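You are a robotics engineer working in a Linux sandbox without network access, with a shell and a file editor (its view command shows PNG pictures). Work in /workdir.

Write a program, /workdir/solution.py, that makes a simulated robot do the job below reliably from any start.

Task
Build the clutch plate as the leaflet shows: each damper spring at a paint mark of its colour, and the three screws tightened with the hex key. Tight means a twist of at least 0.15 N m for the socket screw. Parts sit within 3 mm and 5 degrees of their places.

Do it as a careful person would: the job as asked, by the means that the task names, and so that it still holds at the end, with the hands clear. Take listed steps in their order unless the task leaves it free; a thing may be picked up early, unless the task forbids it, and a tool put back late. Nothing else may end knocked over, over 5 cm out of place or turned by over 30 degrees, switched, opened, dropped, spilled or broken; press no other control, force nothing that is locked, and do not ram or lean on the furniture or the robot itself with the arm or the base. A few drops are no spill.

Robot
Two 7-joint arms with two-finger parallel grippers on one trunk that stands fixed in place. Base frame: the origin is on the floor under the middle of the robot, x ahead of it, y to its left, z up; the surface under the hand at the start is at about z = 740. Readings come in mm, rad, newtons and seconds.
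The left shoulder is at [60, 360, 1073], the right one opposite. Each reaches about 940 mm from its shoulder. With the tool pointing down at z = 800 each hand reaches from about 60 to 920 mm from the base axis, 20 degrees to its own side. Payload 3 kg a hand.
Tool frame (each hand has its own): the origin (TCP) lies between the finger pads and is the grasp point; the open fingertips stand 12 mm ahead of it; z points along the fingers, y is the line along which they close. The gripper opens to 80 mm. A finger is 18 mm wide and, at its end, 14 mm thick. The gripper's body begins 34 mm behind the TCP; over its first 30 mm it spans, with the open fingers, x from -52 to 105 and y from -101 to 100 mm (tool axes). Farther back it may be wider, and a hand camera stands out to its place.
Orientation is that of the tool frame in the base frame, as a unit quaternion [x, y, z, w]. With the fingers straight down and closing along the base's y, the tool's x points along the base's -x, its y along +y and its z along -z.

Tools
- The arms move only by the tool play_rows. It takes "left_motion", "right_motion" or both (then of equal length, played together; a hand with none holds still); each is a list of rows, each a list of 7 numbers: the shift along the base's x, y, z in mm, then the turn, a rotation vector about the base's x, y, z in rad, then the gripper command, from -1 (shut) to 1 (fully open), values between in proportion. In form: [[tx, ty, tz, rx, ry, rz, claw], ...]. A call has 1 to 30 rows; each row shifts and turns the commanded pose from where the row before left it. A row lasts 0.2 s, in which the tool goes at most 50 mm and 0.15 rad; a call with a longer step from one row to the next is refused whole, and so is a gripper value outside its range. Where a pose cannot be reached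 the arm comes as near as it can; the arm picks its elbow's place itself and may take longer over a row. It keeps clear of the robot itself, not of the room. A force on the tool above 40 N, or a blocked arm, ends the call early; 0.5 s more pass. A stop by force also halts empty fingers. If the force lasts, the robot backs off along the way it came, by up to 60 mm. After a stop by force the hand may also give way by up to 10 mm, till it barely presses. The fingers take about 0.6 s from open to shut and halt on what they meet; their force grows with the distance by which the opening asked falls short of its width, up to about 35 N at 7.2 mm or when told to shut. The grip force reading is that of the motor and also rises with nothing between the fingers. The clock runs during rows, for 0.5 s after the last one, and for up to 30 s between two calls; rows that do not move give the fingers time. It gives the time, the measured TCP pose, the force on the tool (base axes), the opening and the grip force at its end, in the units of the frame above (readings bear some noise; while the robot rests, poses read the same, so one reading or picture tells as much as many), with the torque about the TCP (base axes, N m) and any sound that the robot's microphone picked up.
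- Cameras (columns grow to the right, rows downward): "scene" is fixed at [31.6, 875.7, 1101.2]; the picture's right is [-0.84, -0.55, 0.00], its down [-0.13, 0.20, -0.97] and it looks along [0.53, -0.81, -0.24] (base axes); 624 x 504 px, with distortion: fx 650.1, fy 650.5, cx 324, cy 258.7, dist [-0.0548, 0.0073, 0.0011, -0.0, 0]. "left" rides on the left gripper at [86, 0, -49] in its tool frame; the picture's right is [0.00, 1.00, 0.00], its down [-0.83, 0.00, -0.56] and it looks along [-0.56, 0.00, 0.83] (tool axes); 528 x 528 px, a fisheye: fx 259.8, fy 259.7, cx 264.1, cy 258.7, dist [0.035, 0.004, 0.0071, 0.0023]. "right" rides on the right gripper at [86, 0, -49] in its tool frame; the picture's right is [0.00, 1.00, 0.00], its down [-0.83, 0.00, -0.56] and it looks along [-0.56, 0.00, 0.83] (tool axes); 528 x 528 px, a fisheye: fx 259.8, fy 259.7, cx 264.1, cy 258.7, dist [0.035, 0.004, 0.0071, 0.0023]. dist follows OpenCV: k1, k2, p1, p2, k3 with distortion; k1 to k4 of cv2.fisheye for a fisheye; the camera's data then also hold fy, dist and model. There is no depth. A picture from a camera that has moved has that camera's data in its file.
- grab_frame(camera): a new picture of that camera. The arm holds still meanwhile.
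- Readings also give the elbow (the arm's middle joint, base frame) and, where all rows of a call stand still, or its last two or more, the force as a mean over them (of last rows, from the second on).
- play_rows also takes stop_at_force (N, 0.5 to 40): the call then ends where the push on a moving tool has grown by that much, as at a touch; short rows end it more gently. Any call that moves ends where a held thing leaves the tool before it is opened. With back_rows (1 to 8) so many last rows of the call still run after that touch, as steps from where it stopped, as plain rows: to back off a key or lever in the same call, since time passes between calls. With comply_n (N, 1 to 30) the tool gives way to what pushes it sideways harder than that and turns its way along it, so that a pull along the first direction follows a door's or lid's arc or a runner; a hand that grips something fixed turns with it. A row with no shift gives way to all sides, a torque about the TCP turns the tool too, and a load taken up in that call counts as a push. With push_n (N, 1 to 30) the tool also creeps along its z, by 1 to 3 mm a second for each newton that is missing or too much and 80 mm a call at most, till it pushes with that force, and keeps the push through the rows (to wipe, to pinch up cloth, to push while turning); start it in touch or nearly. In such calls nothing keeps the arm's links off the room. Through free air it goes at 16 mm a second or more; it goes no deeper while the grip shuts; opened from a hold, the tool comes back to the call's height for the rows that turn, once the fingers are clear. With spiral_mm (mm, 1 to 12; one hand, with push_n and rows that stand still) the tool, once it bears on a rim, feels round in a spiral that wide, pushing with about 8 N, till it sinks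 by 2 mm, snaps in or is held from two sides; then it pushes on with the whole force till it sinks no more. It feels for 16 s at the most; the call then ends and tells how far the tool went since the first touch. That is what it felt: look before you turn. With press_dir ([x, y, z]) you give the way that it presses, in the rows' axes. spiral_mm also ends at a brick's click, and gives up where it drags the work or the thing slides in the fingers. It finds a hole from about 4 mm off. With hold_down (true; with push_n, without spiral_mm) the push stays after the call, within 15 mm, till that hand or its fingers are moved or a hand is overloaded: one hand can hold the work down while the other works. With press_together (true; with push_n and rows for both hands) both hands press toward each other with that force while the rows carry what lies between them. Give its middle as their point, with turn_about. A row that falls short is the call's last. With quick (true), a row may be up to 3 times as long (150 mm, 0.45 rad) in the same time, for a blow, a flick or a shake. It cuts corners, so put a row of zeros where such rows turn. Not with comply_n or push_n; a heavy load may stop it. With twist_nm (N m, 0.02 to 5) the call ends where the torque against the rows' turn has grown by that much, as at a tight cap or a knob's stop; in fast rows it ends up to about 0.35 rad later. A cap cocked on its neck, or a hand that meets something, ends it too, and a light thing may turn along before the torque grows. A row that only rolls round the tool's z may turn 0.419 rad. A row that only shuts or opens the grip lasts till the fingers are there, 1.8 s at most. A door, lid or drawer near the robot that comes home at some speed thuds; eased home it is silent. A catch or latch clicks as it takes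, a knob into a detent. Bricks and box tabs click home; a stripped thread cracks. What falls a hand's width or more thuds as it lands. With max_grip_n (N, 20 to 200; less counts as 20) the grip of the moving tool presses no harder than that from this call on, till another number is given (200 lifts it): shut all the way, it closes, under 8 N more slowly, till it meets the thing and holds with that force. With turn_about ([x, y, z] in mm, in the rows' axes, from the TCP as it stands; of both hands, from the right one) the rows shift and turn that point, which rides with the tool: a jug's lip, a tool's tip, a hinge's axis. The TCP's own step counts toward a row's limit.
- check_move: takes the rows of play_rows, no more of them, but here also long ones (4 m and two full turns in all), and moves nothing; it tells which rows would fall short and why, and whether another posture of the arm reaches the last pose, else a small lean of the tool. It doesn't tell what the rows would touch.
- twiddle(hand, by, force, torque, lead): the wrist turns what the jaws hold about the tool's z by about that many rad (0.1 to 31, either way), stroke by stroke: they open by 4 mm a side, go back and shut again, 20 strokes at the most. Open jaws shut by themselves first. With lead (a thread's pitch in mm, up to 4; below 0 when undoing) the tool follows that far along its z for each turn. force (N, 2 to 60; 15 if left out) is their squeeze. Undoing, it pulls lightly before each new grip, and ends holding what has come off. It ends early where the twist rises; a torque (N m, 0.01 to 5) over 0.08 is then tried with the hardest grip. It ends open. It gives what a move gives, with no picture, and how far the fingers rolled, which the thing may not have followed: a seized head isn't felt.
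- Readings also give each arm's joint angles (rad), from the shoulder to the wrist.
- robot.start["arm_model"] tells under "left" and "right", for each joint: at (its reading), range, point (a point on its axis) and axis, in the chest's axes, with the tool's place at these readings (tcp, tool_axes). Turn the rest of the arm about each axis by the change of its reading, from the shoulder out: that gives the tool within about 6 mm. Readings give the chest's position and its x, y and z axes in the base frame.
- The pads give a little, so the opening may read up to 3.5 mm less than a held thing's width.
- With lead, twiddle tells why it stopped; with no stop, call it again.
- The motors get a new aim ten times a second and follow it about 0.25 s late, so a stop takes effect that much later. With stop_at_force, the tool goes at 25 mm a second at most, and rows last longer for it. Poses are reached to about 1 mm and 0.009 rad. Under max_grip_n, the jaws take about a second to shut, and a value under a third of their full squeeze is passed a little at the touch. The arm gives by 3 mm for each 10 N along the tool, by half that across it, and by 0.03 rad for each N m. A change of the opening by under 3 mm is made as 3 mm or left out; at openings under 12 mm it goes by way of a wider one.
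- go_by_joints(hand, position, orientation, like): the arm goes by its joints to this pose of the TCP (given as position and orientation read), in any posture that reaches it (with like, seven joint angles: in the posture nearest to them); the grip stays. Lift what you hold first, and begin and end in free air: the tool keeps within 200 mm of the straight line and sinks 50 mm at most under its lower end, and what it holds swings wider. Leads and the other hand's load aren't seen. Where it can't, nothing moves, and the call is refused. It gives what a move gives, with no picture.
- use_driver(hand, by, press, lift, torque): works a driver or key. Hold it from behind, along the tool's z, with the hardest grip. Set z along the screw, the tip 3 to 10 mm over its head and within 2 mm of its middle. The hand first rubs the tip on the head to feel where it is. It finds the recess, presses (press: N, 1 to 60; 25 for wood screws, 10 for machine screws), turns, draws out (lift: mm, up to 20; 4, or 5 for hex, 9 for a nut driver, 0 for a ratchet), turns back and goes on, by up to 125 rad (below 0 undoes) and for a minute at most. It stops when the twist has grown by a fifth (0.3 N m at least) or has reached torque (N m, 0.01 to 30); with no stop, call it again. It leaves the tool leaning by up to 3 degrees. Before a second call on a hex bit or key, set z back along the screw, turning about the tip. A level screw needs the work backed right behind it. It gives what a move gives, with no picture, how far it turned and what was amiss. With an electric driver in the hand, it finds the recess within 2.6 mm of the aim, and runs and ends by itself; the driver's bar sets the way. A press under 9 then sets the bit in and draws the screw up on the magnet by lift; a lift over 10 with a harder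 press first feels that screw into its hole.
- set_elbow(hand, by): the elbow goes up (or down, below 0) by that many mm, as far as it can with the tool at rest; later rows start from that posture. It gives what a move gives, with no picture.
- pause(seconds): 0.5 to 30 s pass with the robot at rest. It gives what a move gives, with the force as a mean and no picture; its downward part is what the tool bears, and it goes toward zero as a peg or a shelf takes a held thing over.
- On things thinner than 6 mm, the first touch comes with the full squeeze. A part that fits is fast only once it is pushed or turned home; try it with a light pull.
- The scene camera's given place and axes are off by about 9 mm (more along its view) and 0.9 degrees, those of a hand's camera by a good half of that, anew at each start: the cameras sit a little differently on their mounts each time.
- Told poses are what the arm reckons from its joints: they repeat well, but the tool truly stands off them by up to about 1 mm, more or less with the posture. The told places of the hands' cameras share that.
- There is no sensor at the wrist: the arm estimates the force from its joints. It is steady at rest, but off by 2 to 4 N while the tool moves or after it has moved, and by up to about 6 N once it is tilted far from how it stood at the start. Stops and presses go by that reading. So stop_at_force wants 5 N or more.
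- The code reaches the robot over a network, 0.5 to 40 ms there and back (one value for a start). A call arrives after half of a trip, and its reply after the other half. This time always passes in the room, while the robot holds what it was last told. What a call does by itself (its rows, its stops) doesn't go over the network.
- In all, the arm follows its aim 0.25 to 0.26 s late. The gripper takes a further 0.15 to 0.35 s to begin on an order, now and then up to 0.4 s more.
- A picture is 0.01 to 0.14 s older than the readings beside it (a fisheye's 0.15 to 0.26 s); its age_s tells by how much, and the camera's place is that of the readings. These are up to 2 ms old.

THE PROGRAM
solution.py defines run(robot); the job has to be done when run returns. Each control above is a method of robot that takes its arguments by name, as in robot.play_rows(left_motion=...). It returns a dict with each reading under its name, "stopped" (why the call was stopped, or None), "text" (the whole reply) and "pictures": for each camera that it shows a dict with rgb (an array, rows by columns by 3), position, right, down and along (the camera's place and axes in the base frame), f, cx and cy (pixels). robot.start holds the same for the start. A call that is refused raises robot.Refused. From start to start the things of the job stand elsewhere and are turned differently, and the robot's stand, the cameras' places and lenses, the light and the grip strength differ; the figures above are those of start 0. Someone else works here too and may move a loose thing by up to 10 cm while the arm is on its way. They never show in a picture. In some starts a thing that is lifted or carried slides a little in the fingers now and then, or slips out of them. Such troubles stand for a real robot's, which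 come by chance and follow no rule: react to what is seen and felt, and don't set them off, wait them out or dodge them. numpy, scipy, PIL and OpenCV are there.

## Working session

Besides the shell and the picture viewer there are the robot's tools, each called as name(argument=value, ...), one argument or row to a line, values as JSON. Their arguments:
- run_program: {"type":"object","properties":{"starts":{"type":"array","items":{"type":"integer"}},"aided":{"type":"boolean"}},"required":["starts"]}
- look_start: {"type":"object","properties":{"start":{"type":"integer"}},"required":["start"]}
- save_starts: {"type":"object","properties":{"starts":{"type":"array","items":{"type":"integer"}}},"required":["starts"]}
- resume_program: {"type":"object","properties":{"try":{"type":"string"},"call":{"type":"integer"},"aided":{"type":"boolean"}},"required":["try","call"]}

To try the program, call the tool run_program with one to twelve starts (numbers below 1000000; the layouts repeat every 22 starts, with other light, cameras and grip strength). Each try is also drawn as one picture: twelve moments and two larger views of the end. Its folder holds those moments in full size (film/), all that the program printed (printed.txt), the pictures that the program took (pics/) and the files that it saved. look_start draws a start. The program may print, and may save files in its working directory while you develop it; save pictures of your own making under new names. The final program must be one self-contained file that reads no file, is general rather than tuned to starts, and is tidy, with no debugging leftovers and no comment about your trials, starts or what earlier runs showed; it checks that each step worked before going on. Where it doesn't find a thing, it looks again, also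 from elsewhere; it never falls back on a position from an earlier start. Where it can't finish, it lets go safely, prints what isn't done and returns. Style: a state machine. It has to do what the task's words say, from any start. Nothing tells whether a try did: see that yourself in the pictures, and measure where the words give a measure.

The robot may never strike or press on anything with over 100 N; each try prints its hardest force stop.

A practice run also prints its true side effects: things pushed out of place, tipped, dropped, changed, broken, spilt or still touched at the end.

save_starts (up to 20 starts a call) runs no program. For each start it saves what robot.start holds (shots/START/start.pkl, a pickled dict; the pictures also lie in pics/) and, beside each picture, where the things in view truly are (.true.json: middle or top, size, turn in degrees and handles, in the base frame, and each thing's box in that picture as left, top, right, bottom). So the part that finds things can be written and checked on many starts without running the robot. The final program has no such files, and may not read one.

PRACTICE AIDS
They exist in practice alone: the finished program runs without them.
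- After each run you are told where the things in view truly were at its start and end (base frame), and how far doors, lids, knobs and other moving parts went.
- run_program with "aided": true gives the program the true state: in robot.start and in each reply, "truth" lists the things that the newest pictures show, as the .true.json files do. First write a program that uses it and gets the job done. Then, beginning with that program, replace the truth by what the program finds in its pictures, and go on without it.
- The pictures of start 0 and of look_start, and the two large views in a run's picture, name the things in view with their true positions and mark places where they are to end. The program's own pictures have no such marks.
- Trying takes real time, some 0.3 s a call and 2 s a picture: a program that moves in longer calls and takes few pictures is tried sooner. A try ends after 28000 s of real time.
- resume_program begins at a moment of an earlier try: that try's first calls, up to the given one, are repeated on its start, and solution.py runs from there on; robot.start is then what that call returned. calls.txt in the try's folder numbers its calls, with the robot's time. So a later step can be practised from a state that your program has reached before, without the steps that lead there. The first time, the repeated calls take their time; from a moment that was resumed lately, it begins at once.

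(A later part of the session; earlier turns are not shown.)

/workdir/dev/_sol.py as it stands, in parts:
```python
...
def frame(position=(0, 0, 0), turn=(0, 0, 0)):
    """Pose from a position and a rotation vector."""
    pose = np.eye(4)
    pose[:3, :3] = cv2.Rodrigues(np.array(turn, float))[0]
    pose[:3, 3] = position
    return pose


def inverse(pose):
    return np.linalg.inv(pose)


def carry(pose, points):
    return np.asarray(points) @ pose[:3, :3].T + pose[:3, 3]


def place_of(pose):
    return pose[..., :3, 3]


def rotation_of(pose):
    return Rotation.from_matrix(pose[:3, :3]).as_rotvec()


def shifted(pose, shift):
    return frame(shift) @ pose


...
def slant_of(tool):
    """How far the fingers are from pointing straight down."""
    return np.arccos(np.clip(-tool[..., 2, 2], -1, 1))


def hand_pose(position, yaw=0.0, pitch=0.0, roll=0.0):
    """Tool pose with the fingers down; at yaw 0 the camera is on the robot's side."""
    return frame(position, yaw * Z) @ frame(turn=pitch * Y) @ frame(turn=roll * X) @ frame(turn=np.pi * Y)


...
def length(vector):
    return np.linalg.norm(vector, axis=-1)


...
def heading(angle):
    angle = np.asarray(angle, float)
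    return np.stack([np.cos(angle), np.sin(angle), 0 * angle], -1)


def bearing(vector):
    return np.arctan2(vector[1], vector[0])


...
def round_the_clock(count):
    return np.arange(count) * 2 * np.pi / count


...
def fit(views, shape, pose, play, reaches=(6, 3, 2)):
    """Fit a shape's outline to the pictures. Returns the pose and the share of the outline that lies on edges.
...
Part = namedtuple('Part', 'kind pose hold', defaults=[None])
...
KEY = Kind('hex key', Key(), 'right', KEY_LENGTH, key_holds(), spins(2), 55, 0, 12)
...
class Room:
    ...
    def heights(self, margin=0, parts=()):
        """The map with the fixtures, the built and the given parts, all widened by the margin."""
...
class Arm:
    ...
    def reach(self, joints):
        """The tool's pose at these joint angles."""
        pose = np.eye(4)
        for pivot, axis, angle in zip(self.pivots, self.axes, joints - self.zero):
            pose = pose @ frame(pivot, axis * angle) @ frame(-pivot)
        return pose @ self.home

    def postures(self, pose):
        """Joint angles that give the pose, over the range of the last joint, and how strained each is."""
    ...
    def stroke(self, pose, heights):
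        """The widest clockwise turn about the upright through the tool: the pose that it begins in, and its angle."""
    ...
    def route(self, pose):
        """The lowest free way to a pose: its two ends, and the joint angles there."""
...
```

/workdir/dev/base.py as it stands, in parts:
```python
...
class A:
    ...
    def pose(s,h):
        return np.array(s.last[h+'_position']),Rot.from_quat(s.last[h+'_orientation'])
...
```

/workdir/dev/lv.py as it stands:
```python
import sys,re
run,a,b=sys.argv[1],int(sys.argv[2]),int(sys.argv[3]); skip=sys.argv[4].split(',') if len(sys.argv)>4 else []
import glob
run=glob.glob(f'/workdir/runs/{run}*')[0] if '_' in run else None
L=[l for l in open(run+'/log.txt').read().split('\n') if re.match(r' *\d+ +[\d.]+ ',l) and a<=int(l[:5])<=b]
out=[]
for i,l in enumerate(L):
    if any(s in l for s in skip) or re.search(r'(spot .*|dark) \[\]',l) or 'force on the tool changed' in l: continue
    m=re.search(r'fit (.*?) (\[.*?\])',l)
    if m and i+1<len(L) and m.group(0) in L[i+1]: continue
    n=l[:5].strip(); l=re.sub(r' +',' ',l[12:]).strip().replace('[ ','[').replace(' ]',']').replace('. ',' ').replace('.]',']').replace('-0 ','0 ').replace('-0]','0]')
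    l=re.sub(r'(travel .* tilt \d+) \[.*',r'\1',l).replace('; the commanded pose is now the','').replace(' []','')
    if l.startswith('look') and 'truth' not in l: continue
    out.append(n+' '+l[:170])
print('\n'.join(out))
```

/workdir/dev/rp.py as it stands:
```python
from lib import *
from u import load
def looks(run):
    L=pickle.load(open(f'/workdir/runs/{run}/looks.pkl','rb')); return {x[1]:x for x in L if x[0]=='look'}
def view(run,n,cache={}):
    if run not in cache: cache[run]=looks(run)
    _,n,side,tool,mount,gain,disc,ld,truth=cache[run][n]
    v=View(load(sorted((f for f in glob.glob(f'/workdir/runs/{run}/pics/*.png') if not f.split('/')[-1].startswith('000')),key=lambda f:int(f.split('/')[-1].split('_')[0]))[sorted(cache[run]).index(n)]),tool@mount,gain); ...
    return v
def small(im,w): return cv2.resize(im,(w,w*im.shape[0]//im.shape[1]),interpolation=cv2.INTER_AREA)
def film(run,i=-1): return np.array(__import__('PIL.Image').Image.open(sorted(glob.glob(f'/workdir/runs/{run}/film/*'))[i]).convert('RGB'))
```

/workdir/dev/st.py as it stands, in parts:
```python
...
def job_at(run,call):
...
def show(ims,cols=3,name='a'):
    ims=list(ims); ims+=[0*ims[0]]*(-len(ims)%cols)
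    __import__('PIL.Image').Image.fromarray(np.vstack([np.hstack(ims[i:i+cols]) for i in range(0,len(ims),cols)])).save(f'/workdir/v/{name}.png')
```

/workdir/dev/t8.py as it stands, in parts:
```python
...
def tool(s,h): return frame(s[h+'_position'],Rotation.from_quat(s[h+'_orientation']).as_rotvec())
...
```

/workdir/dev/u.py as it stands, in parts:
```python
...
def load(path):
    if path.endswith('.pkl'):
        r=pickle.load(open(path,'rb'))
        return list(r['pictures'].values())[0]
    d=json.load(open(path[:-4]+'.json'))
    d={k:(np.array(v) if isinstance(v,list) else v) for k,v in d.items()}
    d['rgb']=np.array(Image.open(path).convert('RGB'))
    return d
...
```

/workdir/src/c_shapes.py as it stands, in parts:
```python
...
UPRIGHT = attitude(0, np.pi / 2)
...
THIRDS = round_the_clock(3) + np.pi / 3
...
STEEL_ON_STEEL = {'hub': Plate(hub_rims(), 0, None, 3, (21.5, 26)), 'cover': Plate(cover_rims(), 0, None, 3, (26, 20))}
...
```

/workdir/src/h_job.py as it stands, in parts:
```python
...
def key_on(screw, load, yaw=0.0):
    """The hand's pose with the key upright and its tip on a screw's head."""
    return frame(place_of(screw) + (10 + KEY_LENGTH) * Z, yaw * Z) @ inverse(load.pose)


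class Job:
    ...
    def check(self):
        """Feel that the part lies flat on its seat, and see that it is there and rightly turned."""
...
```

```bash
cd /workdir && python3 dev/lv.py 020_start79 40 66 "grip,spot,dark" | cut -c1-150;  python3 dev/lv.py 020_start79 238 262 "grip,spot,dark,turn" | cut -c1-220; echo; python3 dev/lv.py 020_start67 216 240 "grip,spot,dark,turn" | cut -c1-150
```

```text
42 look right [507.7 -337.2 798.8] w 51.5 truth-load [4.2 -0.8 5.5] y-84.0 t0
42 STATE place cover 3
45 travel right [446.8 -79.3 842.1] yaw 120 tilt 0
47 look right [446.7 -79.5 841.7] w 51.5 truth-load [-1.6 2.4 5.6] y36.0 t0
47 fit MARKS [47] q=0.42 [446.3 -79.3 778.3] d [-0.4 -0.1 0] deg [0 0 0]
49 feel [446.4 -79.4 807.6] off [0.2 0.2 -0.2] F [-0.8, 0.3, -0.2] w 51.5
51 STATE check cover 3
53 travel right [446.7 -79.2 818.8] yaw 120 tilt 0
54 feel [446.7 -79.2 800.8] off [0.3 0.5 6.3] F [-0.2, 0.7, 1.9] w 57.4
55 pat 0.3
57 travel right [419.8 -27.2 874.3] yaw 120 tilt 0
59 fit shape [59] q=0.55 [444.9 -75.9 795.5] d [-1.8 3.3 0.7] deg [0 0 -0.2]
59 TROUBLE the cover does not sit rightly
59 STATE recover cover 3
61 STATE find cover 3
62 travel right [421.9 -30.6 894.7] yaw 120 tilt 0
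65 travel right [488.8 -5.9 830.3] yaw 120 tilt 0
238 travel right [303.3 -429.7 915.1] yaw -90 tilt 21
240 look right [303.4 -429.9 915.2] w 14.9 truth-load [-0.5 -0.3 -49.4] y-90.0 t1
240 fit KEY_SHAFT [240] q=0.81 [303.5 -429.7 915.4] d [0 0 0] deg [0 0 0.5]
240 key tip in tool [-1.3 37.8 101] [([482.0, -19.0, 793.0], -113.0, 0), ([303.0, -430.0, 866.0], -90.0, 1)]
240 fit MARKS [240] q=0.00 [446.7 -79.2 778.3] d [0 0 0] deg [0 0 0]
242 feel [303.3 -429.7 859.6] off [-0.2 -0.2 0.8] F [0.1, 1.0, -0.3] w 14.9
244 STATE check hex key 1
246 ! go_by_joints stopped (right hand): the force on the tool passed its limit at 45 N (the readings are fro
246 TROUBLE the right arm was stopped on its way
246 STATE recover hex key 1
248 STATE find hex key 1
249 ! go_by_joints stopped (right hand): the force on the tool passed its limit at 40 N (the readings are fro
249 TROUBLE the right arm was stopped on its way
249 STATE recover hex key 1
251 STATE find hex key 1
252 ! go_by_joints stopped (right hand): the force on the tool passed its limit at 40 N (the readings are fro
252 TROUBLE the right arm was stopped on its way
252 STATE recover hex key 1
254 STATE find hex key 1
255 ! go_by_joints stopped (right hand): the force on the tool passed its limit at 40 N (the readings are fro
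255 TROUBLE the right arm was stopped on its way
255 STATE recover hex key 1
257 STATE find hex key 1
258 travel right [392 -299.6 1001.8] yaw 60 tilt 0
261 travel right [531.8 -422 1001.8] yaw 0 tilt 0

219 is_tight True
219 wind True depth 6.3 stroke 4.5
221 STATE place hex key 1
225 travel right [302.6 -429.5 914.9] yaw -90 tilt 19
227 look right [302.6 -429.7 915.1] w 14.5 truth-load [0.3 0 -48.5] y-89.0 t1
227 fit KEY_SHAFT [227] q=0.89 [302.7 -430 915.5] d [0 0 0] deg [0 -1.5 0.5]
227 key tip in tool [-6 33.7 102] [([482.0, -20.0, 793.0], -100.0, 0), ([303.0, -430.0, 867.0], -89.0, 1)]
227 fit MARKS [227] q=0.00 [447 -79.9 778.3] d [0 0 0] deg [0 0 0]
229 feel [302.6 -429.5 859.4] off [0.2 -0.2 0.3] F [-1.5, -2.5, 0.2] w 14.5
231 STATE check hex key 1
232 travel right [353.2 -458.6 945.5] yaw -30 tilt 0
234 fit hex key [234] q=0.70 [299.6 -429.9 861.3] d [-3.1 -0.1 1] deg [0 0 0.7]
234 TROUBLE the hex key does not sit rightly
234 STATE recover hex key 1
236 STATE find hex key 1
237 travel right [349.8 -456.6 965.5] yaw -30 tilt 0
240 travel right [365.1 -473.1 915.5] yaw 30 tilt 0
```

```bash
cd /workdir && python3 dev/lv.py 020_start79 28 42 "grip,dark" | cut -c1-170; python3 dev/lv.py 020_start79 60 80 "grip,dark,travel" | cut -c1-170; grep -E "^ *(238|244|24[5-9]|258) " runs/020_start79/log.txt | cut -c1-420 | grep -E "travel|!" | head -4; cat > dev/t42.py <<'E'
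from st import *
j=job_at('020_start79',244); a=j.arm; print(a.joints, place_of(a.pose))
def travel(p):
    s,e,f,l=a.route(p); print('to',place_of(p),np.degrees([bearing(-p[:3,0]),slant_of(p)]),place_of(s),place_of(e),f,l); raise SystemExit
a.travel=travel
j.check()
E
cd dev; python3 t42.py; python3 -c "
from st import *
ims=[film('020_start79',i) for i in (8,9,10,11)]
print(ims[0].shape); show([small(i,600) for i in ims],2)"
```

```text
29 spot cover [(0.82, [507.0, -337.0])]
30 travel right [561.6 -340.3 854.3] yaw 0 tilt 0
32 spot cover [(0.86, [507.0, -337.0])]
32 fit cover [32] q=0.64 [507.1 -337 754.8] d [-0.1 0.3 0] deg [0 0 0.1]
32 aim cover [507.1 -337 754.8] axis [0.1 0] cost 0.3 hold 0 0 slant 0 truth [([507.0, -338.0, 759.0], 0)]
32 STATE pick cover 3
34 travel right [507.1 -337 800.3] yaw 0 tilt 0
36 fit cover [32, 36] q=0.57 [507.1 -337 754.8] d [0 0 0] deg [0 0 0]
36 fit cover [36] q=0.61 [507.1 -337 755.2] d [0 0.1 0.4] deg [0 0 0]
36 aim cover [507.1 -337 754.8] axis [0.2 0] cost 0.3 hold 0 0 slant 0 truth [([507.0, -338.0, 759.0], 0)]
38 feel [507.1 -337 768.3] off [0.1 0.1 -0.1] F [-0.8, 0.5, 0.8] w 66.0
42 look right [507.7 -337.2 798.8] w 51.5 truth-load [4.2 -0.8 5.5] y-84.0 t0
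42 STATE place cover 3
61 STATE find cover 3
64 spot cover [(0.44, [445.0, -75.0])]
70 fit cover [64, 67, 70] q=0.51 [444.7 -76 795.5] d [0 0 0] deg [0 0 0]
70 fit cover [70] q=0.45 [444.4 -75.6 795.3] d [-0.3 0.3 -0.2] deg [0 0 0]
70 aim cover [444.7 -76 795.5] axis [6.4 0] cost 0.3 hold 0 0 slant 0 truth [([445.0, -76.0, 799.0], 0)]
70 STATE pick cover 3
76 fit cover [64, 67, 70, 76] q=0.51 [444.6 -75.9 795.5] d [0 0 0] deg [0 0 0]
76 fit cover [76] q=0.54 [444.3 -75.9 795.6] d [-0.3 0 0.1] deg [0 0 0]
76 aim cover [444.6 -75.9 795.5] axis [6.4 0] cost 0.3 hold 0 0 slant 0 truth [([445.0, -76.0, 799.0], 0)]
78 feel [444.6 -75.9 809] off [0.7 0.2 -0.1] F [-1.6, 0.2, 0.9] w 65.3
 238  338.7   travel right [ 303.3 -429.7  915.1] yaw -90 tilt 21 [ 1.8  1.  -1.9  2.9  0.8  1.3  0.7]
 246  349.3    ! go_by_joints stopped (right hand): the force on the tool passed its limit at 45 N (the readings are fro []
 249  353.7    ! go_by_joints stopped (right hand): the force on the tool passed its limit at 40 N (the readings are fro []
 258  368.9   travel right [ 392.  -299.6 1001.8] yaw 60 tilt 0 [ 0.2 -0.6  0.   2.8  0.   0.9 -0.9]
[ 1.8   0.93 -1.81  2.87  0.84  1.24  0.67] [ 303.3 -430.   890.1]
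(400, 640, 3)Traceback (most recent call last):
  File "/workdir/dev/t42.py", line 6, in <module>
    j.check()
    ~~~~~~~^^
  File "/workdir/dev/_sol.py", line 1385, in check
    arm, (kind, seat, _) = self.arm, self.step
         ^^^^^^^^^^^^^^^
TypeError: cannot unpack non-iterable NoneType object
```

View /workdir/v/a.png

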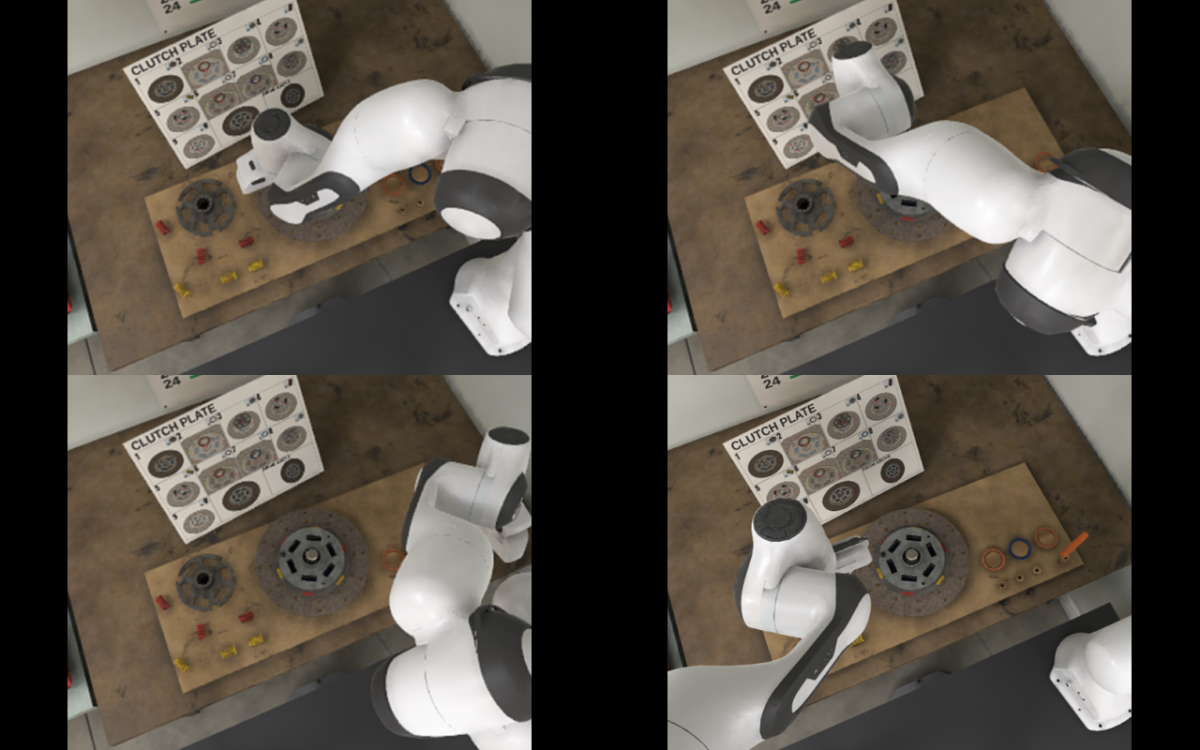

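```bash
cd /workdir && grep -E "^ *(19[0-9]|23[3-9]|24[0-9]|25[0-9]) " runs/020_start79/log.txt | grep -E "travel|!|turn -0.12" | cut -c1-200 | head -20; sed -n 232,262p runs/020_start79/calls.txt | tr '\n' ';'; cat > dev/t42.py <<'E'
from st import *
d=pickle.load(open('/workdir/runs/020_start79/states.pkl','rb'))
for k in d:
    if k!='start' and 228<k<260: r=d[k]['reply']; print(k,d[k]['state'],r['right_position'],r['right_joint angles'],r['right_elbow'],r['right_ft_force'],[v for kk,v in r.items() if 'hardest' in kk])
print(d[246]['reply']['stopped'])
j=job_at('020_start79',244); a=j.arm; j.step=j.todo[0]
def travel(p):
    s,e,f,l=a.route(p); print('to',place_of(p),np.degrees([bearing(-p[:3,0]),slant_of(p)]),place_of(s),place_of(e),f,l)
    for q in np.linspace(f,l,7): t=a.reach(q); print(place_of(t),np.degrees([bearing(-t[:3,0]),slant_of(t)]))
    raise SystemExit
a.travel=travel
j.check()
E
cd dev; python3 t42.py
```

```text
 233  330.4   turn -0.12 off [-0.   0.1 -0.3] z 906.9 F [0.1, 1.4, 1.1] M [-0.05, 0.04, 0.0] w 14.9 q7 0.51 True
 238  338.7   travel right [ 303.3 -429.7  915.1] yaw -90 tilt 21 [ 1.8  1.  -1.9  2.9  0.8  1.3  0.7]
 246  349.3    ! go_by_joints stopped (right hand): the force on the tool passed its limit at 45 N (the readings are fro []
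 249  353.7    ! go_by_joints stopped (right hand): the force on the tool passed its limit at 40 N (the readings are fro []
 252  358.2    ! go_by_joints stopped (right hand): the force on the tool passed its limit at 40 N (the readings are fro []
 255  362.6    ! go_by_joints stopped (right hand): the force on the tool passed its limit at 40 N (the readings are fro []
 258  368.9   travel right [ 392.  -299.6 1001.8] yaw 60 tilt 0 [ 0.2 -0.6  0.   2.8  0.   0.9 -0.9]
232 329.6 s play_rows;233 330.4 s play_rows;234 331.5 s play_rows;235 332.7 s play_rows;236 337.4 s play_rows;237 338.7 s play_rows;238 339.8 s pause;239 339.8 s grab_frame;240 340.6 s play_rows;241 344.9 s play_rows;242 346.1 s play_rows;243 347.0 s play_rows;244 347.9 s play_rows;245 349.3 s go_by_joints;246 350.8 s pause;247 352.0 s play_rows;248 353.7 s go_by_joints;249 355.3 s pause;250 356.4 s play_rows;251 358.2 s go_by_joints;252 359.8 s pause;253 360.9 s play_rows;254 362.6 s go_by_joints;255 364.2 s pause;256 365.3 s play_rows;257 368.9 s go_by_joints;258 370.0 s pause;259 370.0 s grab_frame;260 372.0 s go_by_joints;261 373.0 s pause;262 373.1 s grab_frame;234 place [483.3, -19.1, 921.3] [1.841, 0.908, -1.297, 1.93, 0.649, 1.321, 0.515] [67.0, -86.0, 1249.9] [-0.8, 1.3, 1.5] []
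244 check [303.3, -430.0, 890.1] [1.798, 0.932, -1.81, 2.871, 0.84, 1.236, 0.672] [83.9, -106.0, 1276.9] [0.8, 1.1, 1.1] []
246 recover [288.9, -425.5, 888.4] [1.686, 0.84, -1.813, 2.834, 0.777, 1.337, 0.606] [114.0, -130.1, 1299.1] [1.3, 0.5, 3.8] []
248 find [287.9, -425.3, 917.9] [1.738, 0.897, -1.92, 2.817, 0.717, 1.438, 0.607] [97.9, -121.0, 1292.0] [0.5, 0.0, 0.4] []
249 recover [245.9, -402.0, 880.5] [1.501, 0.599, -1.667, 2.777, 0.548, 1.463, 0.667] [154.1, -195.0, 1338.9] [-0.4, -0.1, 2.1] []
251 find [245.9, -402.3, 910.7] [1.618, 0.667, -1.815, 2.77, 0.52, 1.571, 0.648] [130.9, -177.1, 1334.0] [0.4, -0.2, 2.1] []
252 recover [232.5, -373.6, 874.7] [1.365, 0.487, -1.464, 2.737, 0.478, 1.524, 0.513] [172.1, -224.9, 1347.9] [-1.8, -0.4, 0.6] []
254 find [231.9, -373.4, 904.8] [1.55, 0.511, -1.67, 2.74, 0.445, 1.62, 0.513] [144.9, -213.9, 1353.0] [-0.9, 0.0, 0.7] []
255 recover [220.8, -361.0, 874.5] [1.288, 0.314, -1.374, 2.752, 0.361, 1.489, 0.536] [169.0, -274.1, 1369.0] [-3.7, -0.2, 8.5] []
257 find [220.4, -361.2, 904.6] [1.6, 0.283, -1.712, 2.756, 0.311, 1.578, 0.572] [139.0, -280.9, 1380.0] [-1.8, -0.9, 1.4] []
stopped (right hand): the force on the tool passed its limit at 45 N (the readings are from after the stop); the commanded pose is now the measured one
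to [ 352.6  -461.13  939.84] [-29.87   0.  ] [ 303.28 -429.7   900.  ] [ 352.6  -461.13  939.84] [ 0.37 -0.47 -0.69  2.92 -0.42  1.01  1.65] [-0.35 -0.53  0.02  2.97  0.02  0.7   0.18]
[ 303.21 -429.57  899.98] [-89.84  20.47]
[ 313.68 -429.79  908.4 ] [-80.33  16.77]
[ 323.52 -432.12  916.38] [-70.3   13.19]
[ 332.54 -436.49  923.69] [-60.03   9.73]
[ 340.53 -442.81  930.13] [-49.8    6.39]
[ 347.28 -451.    935.55] [-39.75   3.15]
[ 352.6  -460.96  939.81] [-29.84   0.01]
```

```bash
cd /workdir && grep -h REFUSED runs/020_*/log.txt runs/017_*/log.txt | cut -c1-260 | head; cat > dev/t43.py <<'E'
from st import *
j=job_at('020_start68',148); a=j.arm
print(j.untightened[0][:3,3], a.load.pose.round(2), place_of(a.goal))
screw=a.disc@j.untightened[0]
for lift in (0,22,45,60):
    print(lift,''.join('#' if s<2.5 else '+' if s<50 else '.' for s in (a.postures(shifted(key_on(screw,a.load,y),lift*Z))[1].min() for y in round_the_clock(36))))
start,ang=a.stroke(key_on(screw,a.load),j.room.heights(4)); print(np.degrees(bearing((start@a.load.pose)[:3,0])),ang)
for h in KEY.holds:
    load=Part(KEY,inverse(h.pose),h); print(round(h.cost,2),np.degrees(rotation_of(h.pose@inverse(hand_pose(0*Z)))).round(),[round(a.stroke(key_on(a.disc@frame(70*heading(t)+16*Z)@UPRIGHT,load),j.room.heights(4))[1],1) for t in THIRDS])
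E
cd dev; python3 t43.py
```

```text
 237  337.4 REFUSED go_by_joints it found no way there; nothing movedTraceback (most recent call last):
  File "/workdir/dev/t43.py", line 3, in <module>
    print(j.untightened[0][:3,3], a.load.pose.round(2), place_of(a.goal))
                                  ^^^^^^^^^^^
AttributeError: 'NoneType' object has no attribute 'pose'
```

```bash
cd /workdir/dev && sed -i 's/020_start68.,148/020_start68'"'"',152/' t43.py && python3 t43.py
```

```text
[35.05 60.68 15.8 ] [[-0.99 -0.   -0.11  0.22]
 [ 0.01  0.99 -0.12  0.  ]
 [ 0.11 -0.12 -0.99  0.32]
 [ 0.    0.    0.    1.  ]] [ 602.15 -379.81  935.3 ]
0 ...###########......................
22 ...##########.......................
45 ...##########.......................
60 ....########........................
130.0 1.7453292519943295
0.0 [0. 0. 0.] [np.float64(0.0), np.float64(4.7), np.float64(4.9)]
0.68 [ 0. 10.  0.] [np.float64(0.3), np.float64(5.1), np.float64(1.9)]
0.68 [ 7.  7. -0.] [np.float64(0.7), np.float64(4.9), np.float64(2.4)]
0.68 [10. -0. -0.] [np.float64(1.4), np.float64(4.9), np.float64(3.1)]
0.68 [ 7. -7.  0.] [np.float64(1.7), np.float64(4.7), np.float64(3.8)]
0.68 [  0. -10.   0.] [np.float64(1.7), np.float64(4.7), np.float64(4.5)]
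0.68 [-7. -7. -0.] [np.float64(1.9), np.float64(4.7), np.float64(4.2)]
0.68 [-10.  -0.   0.] [np.float64(1.7), np.float64(4.7), np.float64(3.3)]
0.68 [-7.  7.  0.] [np.float64(1.0), np.float64(4.9), np.float64(2.6)]
1.12 [ 0. 16.  0.] [np.float64(0.7), np.float64(5.1), np.float64(1.4)]
1.12 [11. 11. -1.] [np.float64(1.0), np.float64(5.1), np.float64(1.9)]
1.12 [16. -0. -0.] [np.float64(1.6), np.float64(4.7), np.float64(2.6)]
1.12 [ 11. -11.   1.] [np.float64(2.3), np.float64(4.5), np.float64(3.3)]
1.12 [  0. -16.   0.] [np.float64(2.3), np.float64(4.7), np.float64(4.0)]
1.12 [-11. -11.  -1.] [np.float64(2.3), np.float64(4.5), np.float64(3.7)]
1.12 [-16.  -0.   0.] [np.float64(2.1), np.float64(4.7), np.float64(2.8)]
1.12 [-11.  11.   1.] [np.float64(1.2), np.float64(4.9), np.float64(2.1)]
1.52 [ 0. 22.  0.] [np.float64(0.7), np.float64(5.1), np.float64(1.4)]
1.52 [15. 15. -2.] [np.float64(1.0), np.float64(5.1), np.float64(1.7)]
1.52 [22. -0.  0.] [np.float64(1.7), np.float64(4.7), np.float64(2.4)]
1.52 [ 15. -15.   2.] [np.float64(2.4), np.float64(4.5), np.float64(3.1)]
1.52 [  0. -22.   0.] [np.float64(2.4), np.float64(4.7), np.float64(3.8)]
1.52 [-15. -15.  -2.] [np.float64(2.3), np.float64(4.4), np.float64(3.5)]
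1.52 [-22.  -0.  -0.] [np.float64(1.9), np.float64(4.7), np.float64(2.6)]
1.52 [-15.  15.   2.] [np.float64(1.4), np.float64(5.1), np.float64(1.9)]
```

```bash
cd /workdir/dev && cat > t44.py <<'E'
from st import *
K={v.name:v for v in list(globals().values()) if isinstance(v,Kind)}
for run in sorted(glob.glob('/workdir/runs/01[56]_*')+glob.glob('/workdir/runs/020_*')):
    run=run.split('/')[-1]; out=[]
    for n,x in looks(run).items():
        if x[7] and x[7][0] in sys.argv[1].split(',') and x[8]:
            v=view(run,n); k=K[x[7][0]]; pose=v.tool@x[7][1]
            T=[t for t in v.truth if t['name'].split()[-1]==k.name.split()[-1]]
            if not T: continue
            t=min(T,key=lambda t:length(t['centre']-place_of(pose)))
            if length(t['centre']-place_of(pose))>25: continue
            shape=STEEL_ON_STEEL.get(k.name,k.shape)
            a=(inverse(pose)@v.tool)[:3,:3]
            play=[np.r_[3*a[:,0],0,0,0],np.r_[3*a[:,2],0,0,0],np.r_[0,0,0,5*a[:,1]],np.r_[0,0,0,5*a[:,2]]]
            s0=fit([v],shape,pose,[.3,.3,.3,0,0,0],(2,))[1]
            p,s=fit([v],shape,pose,play,(12,8,5,3,2))
            mid={'hub':10,'cover':4.5}.get(k.name,-k.rest/2 if 'spring' not in k.name else 0)
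            e0=t['centre']-carry(pose,mid*Z); e=t['centre']-carry(p,mid*Z)
            out.append(f"{k.name[0]}{n}:{s0:.2f}/{length(e0):.1f}>{s:.2f}/{length(e):.1f}"+(f"(t{t['tilt']})" if t['tilt'] not in(0,1) else ''))
    print(run[-9:],' '.join(out))
E
python3 t44.py hub,cover
```

```text
5_start23 
5_start25 
5_start26 
5_start27 
5_start28 
5_start29 
5_start30 
5_start33 
5_start36 
5_start39 
5_start40 
5_start41 
6_start45 h78:0.55/1.0>0.49/1.0 h83:0.53/0.9>0.50/1.2 c409:0.69/0.7>0.63/0.7 c434:0.48/0.4>0.52/0.8 c459:0.53/1.1>0.54/1.0 c464:0.18/7.4>0.65/1.3 c510:0.22/6.8>0.58/1.0 c532:0.28/1.8>0.35/0.6(t2) c562:0.48/2.4>0.67/1.3 c567:0.44/1.5>0.70/0.4
6_start47 h79:0.59/0.5>0.66/0.5 h84:0.51/0.3>0.53/0.4 c381:0.49/0.5>0.55/0.8 c386:0.51/1.1>0.56/1.3
6_start49 h77:0.52/0.3>0.59/0.8 h82:0.49/0.5>0.55/1.2 c364:0.63/1.1>0.69/0.8 c369:0.63/1.2>0.63/1.0
6_start52 h78:0.53/1.0>0.50/0.7 h83:0.54/0.9>0.53/0.7 c385:0.60/0.5>0.66/0.6 c390:0.58/1.3>0.59/1.3
6_start58 h98:0.33/5.1>0.35/5.6(t14) h123:0.29/7.3>0.31/7.4(t7) h148:0.31/8.7>0.33/8.0(t7) h173:0.28/6.8>0.36/5.1(t8) h198:0.21/7.3>0.31/6.2(t8) h223:0.27/6.5>0.36/4.4(t8)
6_start63 h78:0.44/0.5>0.45/1.4 h83:0.31/5.4>0.43/1.2 h129:0.33/6.0>0.53/0.8 h159:0.47/0.6>0.49/1.0 h164:0.45/0.4>0.47/1.2
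0_start66 c42:0.58/0.5>0.66/0.8 c47:0.66/0.3>0.71/0.4
0_start67 c42:0.55/0.2>0.59/0.4 c47:0.54/0.6>0.59/1.0
0_start68 c42:0.51/0.7>0.68/1.0 c47:0.58/0.8>0.65/0.8
0_start72 c42:0.63/0.9>0.66/1.0 c47:0.67/0.7>0.66/0.9
0_start79 c42:0.28/4.4>0.43/0.9 c47:0.28/3.1>0.43/0.5 c82:0.57/1.3>0.59/1.5 c87:0.32/7.1>0.64/1.1
0_start80 c42:0.60/0.8>0.65/1.0 c47:0.56/0.8>0.63/0.9
```

```bash
cd /workdir && wc -l src/*.py dev/z_debug.py && cat src/a_head.py src/b_vision.py
```

```text
  120 src/a_head.py
  199 src/b_vision.py
  197 src/c_shapes.py
  109 src/d_parts.py
  121 src/e_room.py
  255 src/f_arm.py
  547 src/h_job.py
  109 dev/z_debug.py
 1657 total
"""Builds the clutch plate: washer, hub, springs, washer, preload ring, cover and three screws.

Lengths are in mm and angles in rad. A pose is a 4 x 4 matrix in the base frame. Places on the
assembly board are given from the middle of the clutch disc's top face."""

from collections import namedtuple
from contextlib import suppress
from functools import lru_cache
from itertools import takewhile

import cv2
import numpy as np
from numpy.lib.stride_tricks import sliding_window_view
from scipy import ndimage
from scipy.optimize import least_squares
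from scipy.spatial.transform import Rotation

X, Y, Z = np.eye(3)


class Trouble(Exception):
    """A step did not work."""


class Missed(Trouble):
    """A thing was not seen or cannot be reached; nothing has been touched."""


# ---------------------------------------------------------------- geometry

def frame(position=(0, 0, 0), turn=(0, 0, 0)):
    """Pose from a position and a rotation vector."""
    pose = np.eye(4)
    pose[:3, :3] = cv2.Rodrigues(np.array(turn, float))[0]
    pose[:3, 3] = position
    return pose


def inverse(pose):
    return np.linalg.inv(pose)


def carry(pose, points):
    return np.asarray(points) @ pose[:3, :3].T + pose[:3, 3]


def place_of(pose):
    return pose[..., :3, 3]


def rotation_of(pose):
    return Rotation.from_matrix(pose[:3, :3]).as_rotvec()


def shifted(pose, shift):
    return frame(shift) @ pose


def raised(pose, level):
    return shifted(pose, max(0, level - pose[2, 3]) * Z)


def spun(pose, angle, point):
    """The pose turned about the upright through a point."""
    return frame(point, angle * Z) @ frame(-point) @ pose


def attitude(yaw, rise):
    """Pose whose x axis has this heading and rises by this angle."""
    return frame(turn=yaw * Z) @ frame(turn=-rise * Y)


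def slant_of(tool):
    """How far the fingers are from pointing straight down."""
    return np.arccos(np.clip(-tool[..., 2, 2], -1, 1))


def hand_pose(position, yaw=0.0, pitch=0.0, roll=0.0):
    """Tool pose with the fingers down; at yaw 0 the camera is on the robot's side."""
    return frame(position, yaw * Z) @ frame(turn=pitch * Y) @ frame(turn=roll * X) @ frame(turn=np.pi * Y)


def dot(a, b):
    return (a * b).sum(-1)


def length(vector):
    return np.linalg.norm(vector, axis=-1)


def unit(vector):
    return vector / (length(vector)[..., None] + 1e-12)


def heading(angle):
    angle = np.asarray(angle, float)
    return np.stack([np.cos(angle), np.sin(angle), 0 * angle], -1)


def bearing(vector):
    return np.arctan2(vector[1], vector[0])


def wrapped(angle, period=2 * np.pi):
    return (angle + period / 2) % period - period / 2


def round_the_clock(count):
    return np.arange(count) * 2 * np.pi / count


def apart(a, b):
    """Level distance between two poses."""
    return length((place_of(a) - place_of(b))[..., :2])


def turn_between(a, b):
    return np.arccos(np.clip(((a * b)[..., :3, :3].sum((-1, -2)) - 1) / 2, -1, 1))


# ---------------------------------------------------------------- pictures

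class View:
    """A hand camera's fisheye picture with the pose of the camera."""

    def __init__(self, picture, pose, gain=1.0):
        self.lens = picture
        self.rgb = picture['rgb'].astype(np.float32) * np.float32(gain)
        self.pose = pose

    @property
    def eye(self):
        return place_of(self.pose)

    def project(self, points):
        lens, k = self.lens, self.lens['dist']
        x, y, z = np.moveaxis((points - self.eye) @ self.pose[:3, :3], -1, 0)
        across = np.hypot(x, y) + 1e-9
        angle = np.arctan2(across, z)
        scale = angle * np.polyval([*k[::-1], 1], angle ** 2) / across
        return np.stack([lens['cx'] + lens['f'] * scale * x, lens['cy'] + lens['fy'] * scale * y], -1)

    def colours(self, pixels):
        return cv2.remap(self.rgb, pixels.astype(np.float32), None, cv2.INTER_LINEAR)

    def colours_at(self, points):
        return self.colours(self.project(points[None]))[0]

    def flat(self, centre, half, step):
        """The picture as it falls on a level square: grid points and their colours."""
        ticks = np.arange(-int(half / step), int(half / step) + 1) * step
        grid = np.array(centre) + ticks[:, None, None] * X + ticks[None, :, None] * Y
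        return grid, self.colours(self.project(grid))


def told_pose(picture):
    axes = np.c_[picture['right'], picture['down'], picture['along']]
    return frame(picture['position'], Rotation.from_matrix(axes).as_rotvec())


def hue(colours, tint):
    """How much of the tint a colour has, whatever its brightness."""
    return np.log(colours + 8) @ np.float32(tint)


def rate(strips, blur=1.6):
    return ndimage.gaussian_filter1d(strips, blur, axis=1, order=1, mode='nearest')


def find_edges(view, points, normals, sharpness, reach):
    """Near each outline point, the pixel with the sharpest edge across the outline."""
    pixels = view.project(points)
    ways = unit(view.project(points + 0.1 * normals) - pixels)
    steps = np.arange(-reach - 2, reach + 2.1, 0.5)
    along = np.array([-1, 0, 1])[:, None, None] * (ways @ [[0, 1], [-1, 0]])
    strips = np.mean([view.colours((pixels + side)[:, None] + steps[:, None] * ways[:, None]) for side in along], 0)
    slope = sharpness(strips)
    peak = (slope / (1 + (steps / (1.5 * reach)) ** 2))[:, 2:-2].argmax(1) + 2
    before, top, after = (slope[np.arange(len(peak)), peak + i] for i in (-1, 0, 1))
    fraction = np.clip(0.5 * (after - before) / np.maximum(2 * top - before - after, 1e-9), -1, 1)
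    inside = (np.minimum(pixels, np.array(view.rgb.shape[1::-1]) - pixels) > reach + 3).all(1)
    weights = np.clip(top / 0.015, 0, 1) * inside * (top >= np.maximum(before, after))
    return pixels + (steps[peak] + 0.5 * fraction)[:, None] * ways, ways, weights


def robust_fit(misfit, count, scale):
    """Least squares that gives little weight to outliers."""
    return least_squares(misfit, np.zeros(count), loss='cauchy', f_scale=scale, max_nfev=8).x


def moved(pose, change):
    """The pose shifted (mm) and turned (hundredths of a radian) about its own axes."""
    return pose @ frame(change[:3], change[3:6] / 100)


def fit(views, shape, pose, play, reaches=(6, 3, 2)):
    """Fit a shape's outline to the pictures. Returns the pose and the share of the outline that lies on edges.

    play: how far each of the six freedoms may go, or a row of six for each way in which the shape can move."""
    play = np.array(play, float)
    spread = play.T if play.ndim > 1 else np.diag(play)[:, play > 0]
    start, change = pose, np.zeros(spread.shape[1])
    for reach in reaches:
        pose = moved(start, spread @ change)
        found = []
        for view in views:
            points, normals = shape.outline(carry(inverse(pose), view.eye))
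            edges = find_edges(view, carry(pose, points), normals @ pose[:3, :3].T, shape.sharpness, reach)
            found.append((view, points, *edges))

        def gaps(extra):
            trial = moved(start, spread @ (change + extra))
            return np.concatenate([dot(view.project(carry(trial, points)) - edges, ways)
                                   for view, points, edges, ways, _ in found])

        weights = np.concatenate([item[-1] for item in found])
        change = change + robust_fit(lambda extra: np.r_[weights * gaps(extra), 0.3 * (change + extra)],
                                     len(change), reach / 5)
    return moved(start, spread @ change), np.mean((weights > 0.3) & (np.abs(gaps(0 * change)) < 1.2))


def spot(view, shape, centre, half, step=2.0):
    """Search a level square round centre for a shape. Returns (score, pose) pairs, best first."""
    cells = int(length(shape.rims[:, :2]).max() / step) + 2
    grid, colours = view.flat(centre, half + cells * step, step)
    tone = hue(colours, shape.tint)
    slopes = np.dstack([ndimage.gaussian_filter(tone, 1.2, order=order) for order in ((1, 0), (0, 1))])
    slopes /= length(slopes)[..., None] + shape.contrast
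    yaws = np.arange(0, 2 * np.pi / shape.folds, 2.2 / cells) if shape.folds else [0]
    scores = []
    for yaw in yaws:
        rims = turned(shape.rims, yaw)
        template = np.zeros((2 * cells + 1, 2 * cells + 1, 2), np.float32)
        np.add.at(template, tuple((rims[:, :2].T / step).round().astype(int) + cells), -rims[:, 3:5] / len(rims))
        scores.append(cv2.matchTemplate(slopes, template, cv2.TM_CCORR))
    best, scores = np.max(scores, 0), np.array(scores)
    peaks = np.argwhere((best == ndimage.maximum_filter(best, int(1.3 * cells))) & (best > shape.least))
    found = [(best[i, j], frame(grid[i + cells, j + cells], yaws[scores[:, i, j].argmax()] * Z)) for i, j in peaks]
    return sorted(found, key=lambda item: -item[0])


def dark_spots(view, centre, half):
    """Search a level square round centre for dark things of a screw's size, like spot."""
    grid, colours = view.flat(centre, half + 24, 1.5)
    tone = hue(colours, BRIGHT)
    ground = ndimage.percentile_filter(tone, 25, footprint=cv2.circle(np.zeros((25, 25)), (12, 12), 11, 1))
    scores = ndimage.gaussian_filter(np.clip((ground - tone) / 0.25, 0, 1), 3)[16:-16, 16:-16]
    peaks = np.argwhere((scores == ndimage.maximum_filter(scores, 13)) & (scores > 0.55))
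    found = [(scores[i, j], frame(grid[i + 16, j + 16]) @ UPRIGHT) for i, j in peaks]
    return sorted(found, key=lambda item: -item[0])


def edge_maps(view, centre, axes, cells, step):
    """How clearly a dark thing's edge shows round centre, for each of 16 ways that the edge may face."""
    ticks = np.arange(-cells, cells + 1) * step
    colours = view.colours(view.project(centre + np.dstack(np.meshgrid(ticks, ticks, indexing='ij')) @ axes.T))
    tone = colours @ BRIGHT / (ndimage.gaussian_filter(colours.mean(2), 6) + 10)
    tone -= ndimage.gaussian_filter(tone, 2.2 / step)
    slopes = np.array([ndimage.gaussian_filter(tone, 0.8, order=order) / step for order in ((1, 0), (0, 1))])
    across = np.tensordot(heading(round_the_clock(16))[:, :2], slopes, 1)
    return either_way(across / (np.hypot(across, 1.5 * np.roll(across, 4, 0)) + 0.06)) - 0.15


def either_way(slope):
    """An edge counts most if the thing is the darker side."""
    return np.maximum(slope, -0.6 * slope)


def sweep(views, shape, centre, levels, step=0.6):
    """The best pose of a small dark part near centre, of all in which it rests on one of the levels."""
    ticks, margin = np.arange(-9, 9.1, 0.8), int(18 / step)
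    feet = np.stack(np.meshgrid(ticks, ticks, levels - centre[2]), -1).reshape(-1, 3)
    cells, sights = margin + int(13 / step), []
    for view in views:
        eye = view.eye - centre
        axes = attitude(bearing(eye), np.arcsin(unit(eye)[2]))[:3, 1:3]
        windows = sliding_window_view(edge_maps(view, centre, axes, cells, step), (2 * margin + 1,) * 2, (1, 2))
        sights.append((eye, axes, windows))
    found = []
    for index, rise in enumerate(np.arcsin(np.linspace(-1, 1, 260))):
        turn = attitude(2.4 * index, rise)
        places, scores = feet - carry(turn, shape.hull)[:, 2].min() * Z, 0
        for eye, axes, windows in sights:
            points, normals = (item @ turn[:3, :3].T @ axes for item in shape.outline(eye @ turn[:3, :3]))
            facing = (bearing(normals.T) * 8 / np.pi).round().astype(int) % 16
            sums = windows[(facing, *(points.T / step).round().astype(int) + cells - margin)].sum(0)
            shifts = places @ axes / step / (1 - places @ eye / dot(eye, eye))[:, None]
            scores = scores + sums[tuple(np.clip(shifts.T.round().astype(int) + margin, 0, 2 * margin))]
        found.append((scores.max(), frame(centre + places[scores.argmax()]) @ turn))
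    return max(found, key=lambda item: item[0])[1]


def calibrate(views, tools, mount, disc):
    """Find the camera's true place on the hand, and the disc, from views of the paint marks."""
    marks = MARK_RADIUS * heading(SIXTHS)
    sightings = []
    for view in views:
        rough = spot(view, WINDOWS, place_of(disc), 40)
        start = frame(place_of(rough[0][1]), rotation_of(disc)) if rough else disc
        pose, share = fit([view], MARKS, start, [10, 10, 10, 4, 4, 6], (8, 5, 3, 2))
        if share < 0.45:
            raise Trouble('the paint marks are not in sight')
        sightings.append(view.project(carry(pose, marks)))

    def guess(change):
        return moved(mount, change[:6]), moved(disc, np.r_[change[6:8], 0, 0, 0, change[8]])

    def misfit(change):
        camera, plate = guess(change)
        for view, tool in zip(views, tools):
            view.pose = tool @ camera
        return np.ravel([view.project(carry(plate, marks)) - seen for view, seen in zip(views, sightings)])

    change = least_squares(lambda change: np.r_[misfit(change), 0.02 * change], np.zeros(9)).x
    if misfit(change).std() > 0.9:
        raise Trouble('the views of the disc do not agree')
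    return guess(change)
```

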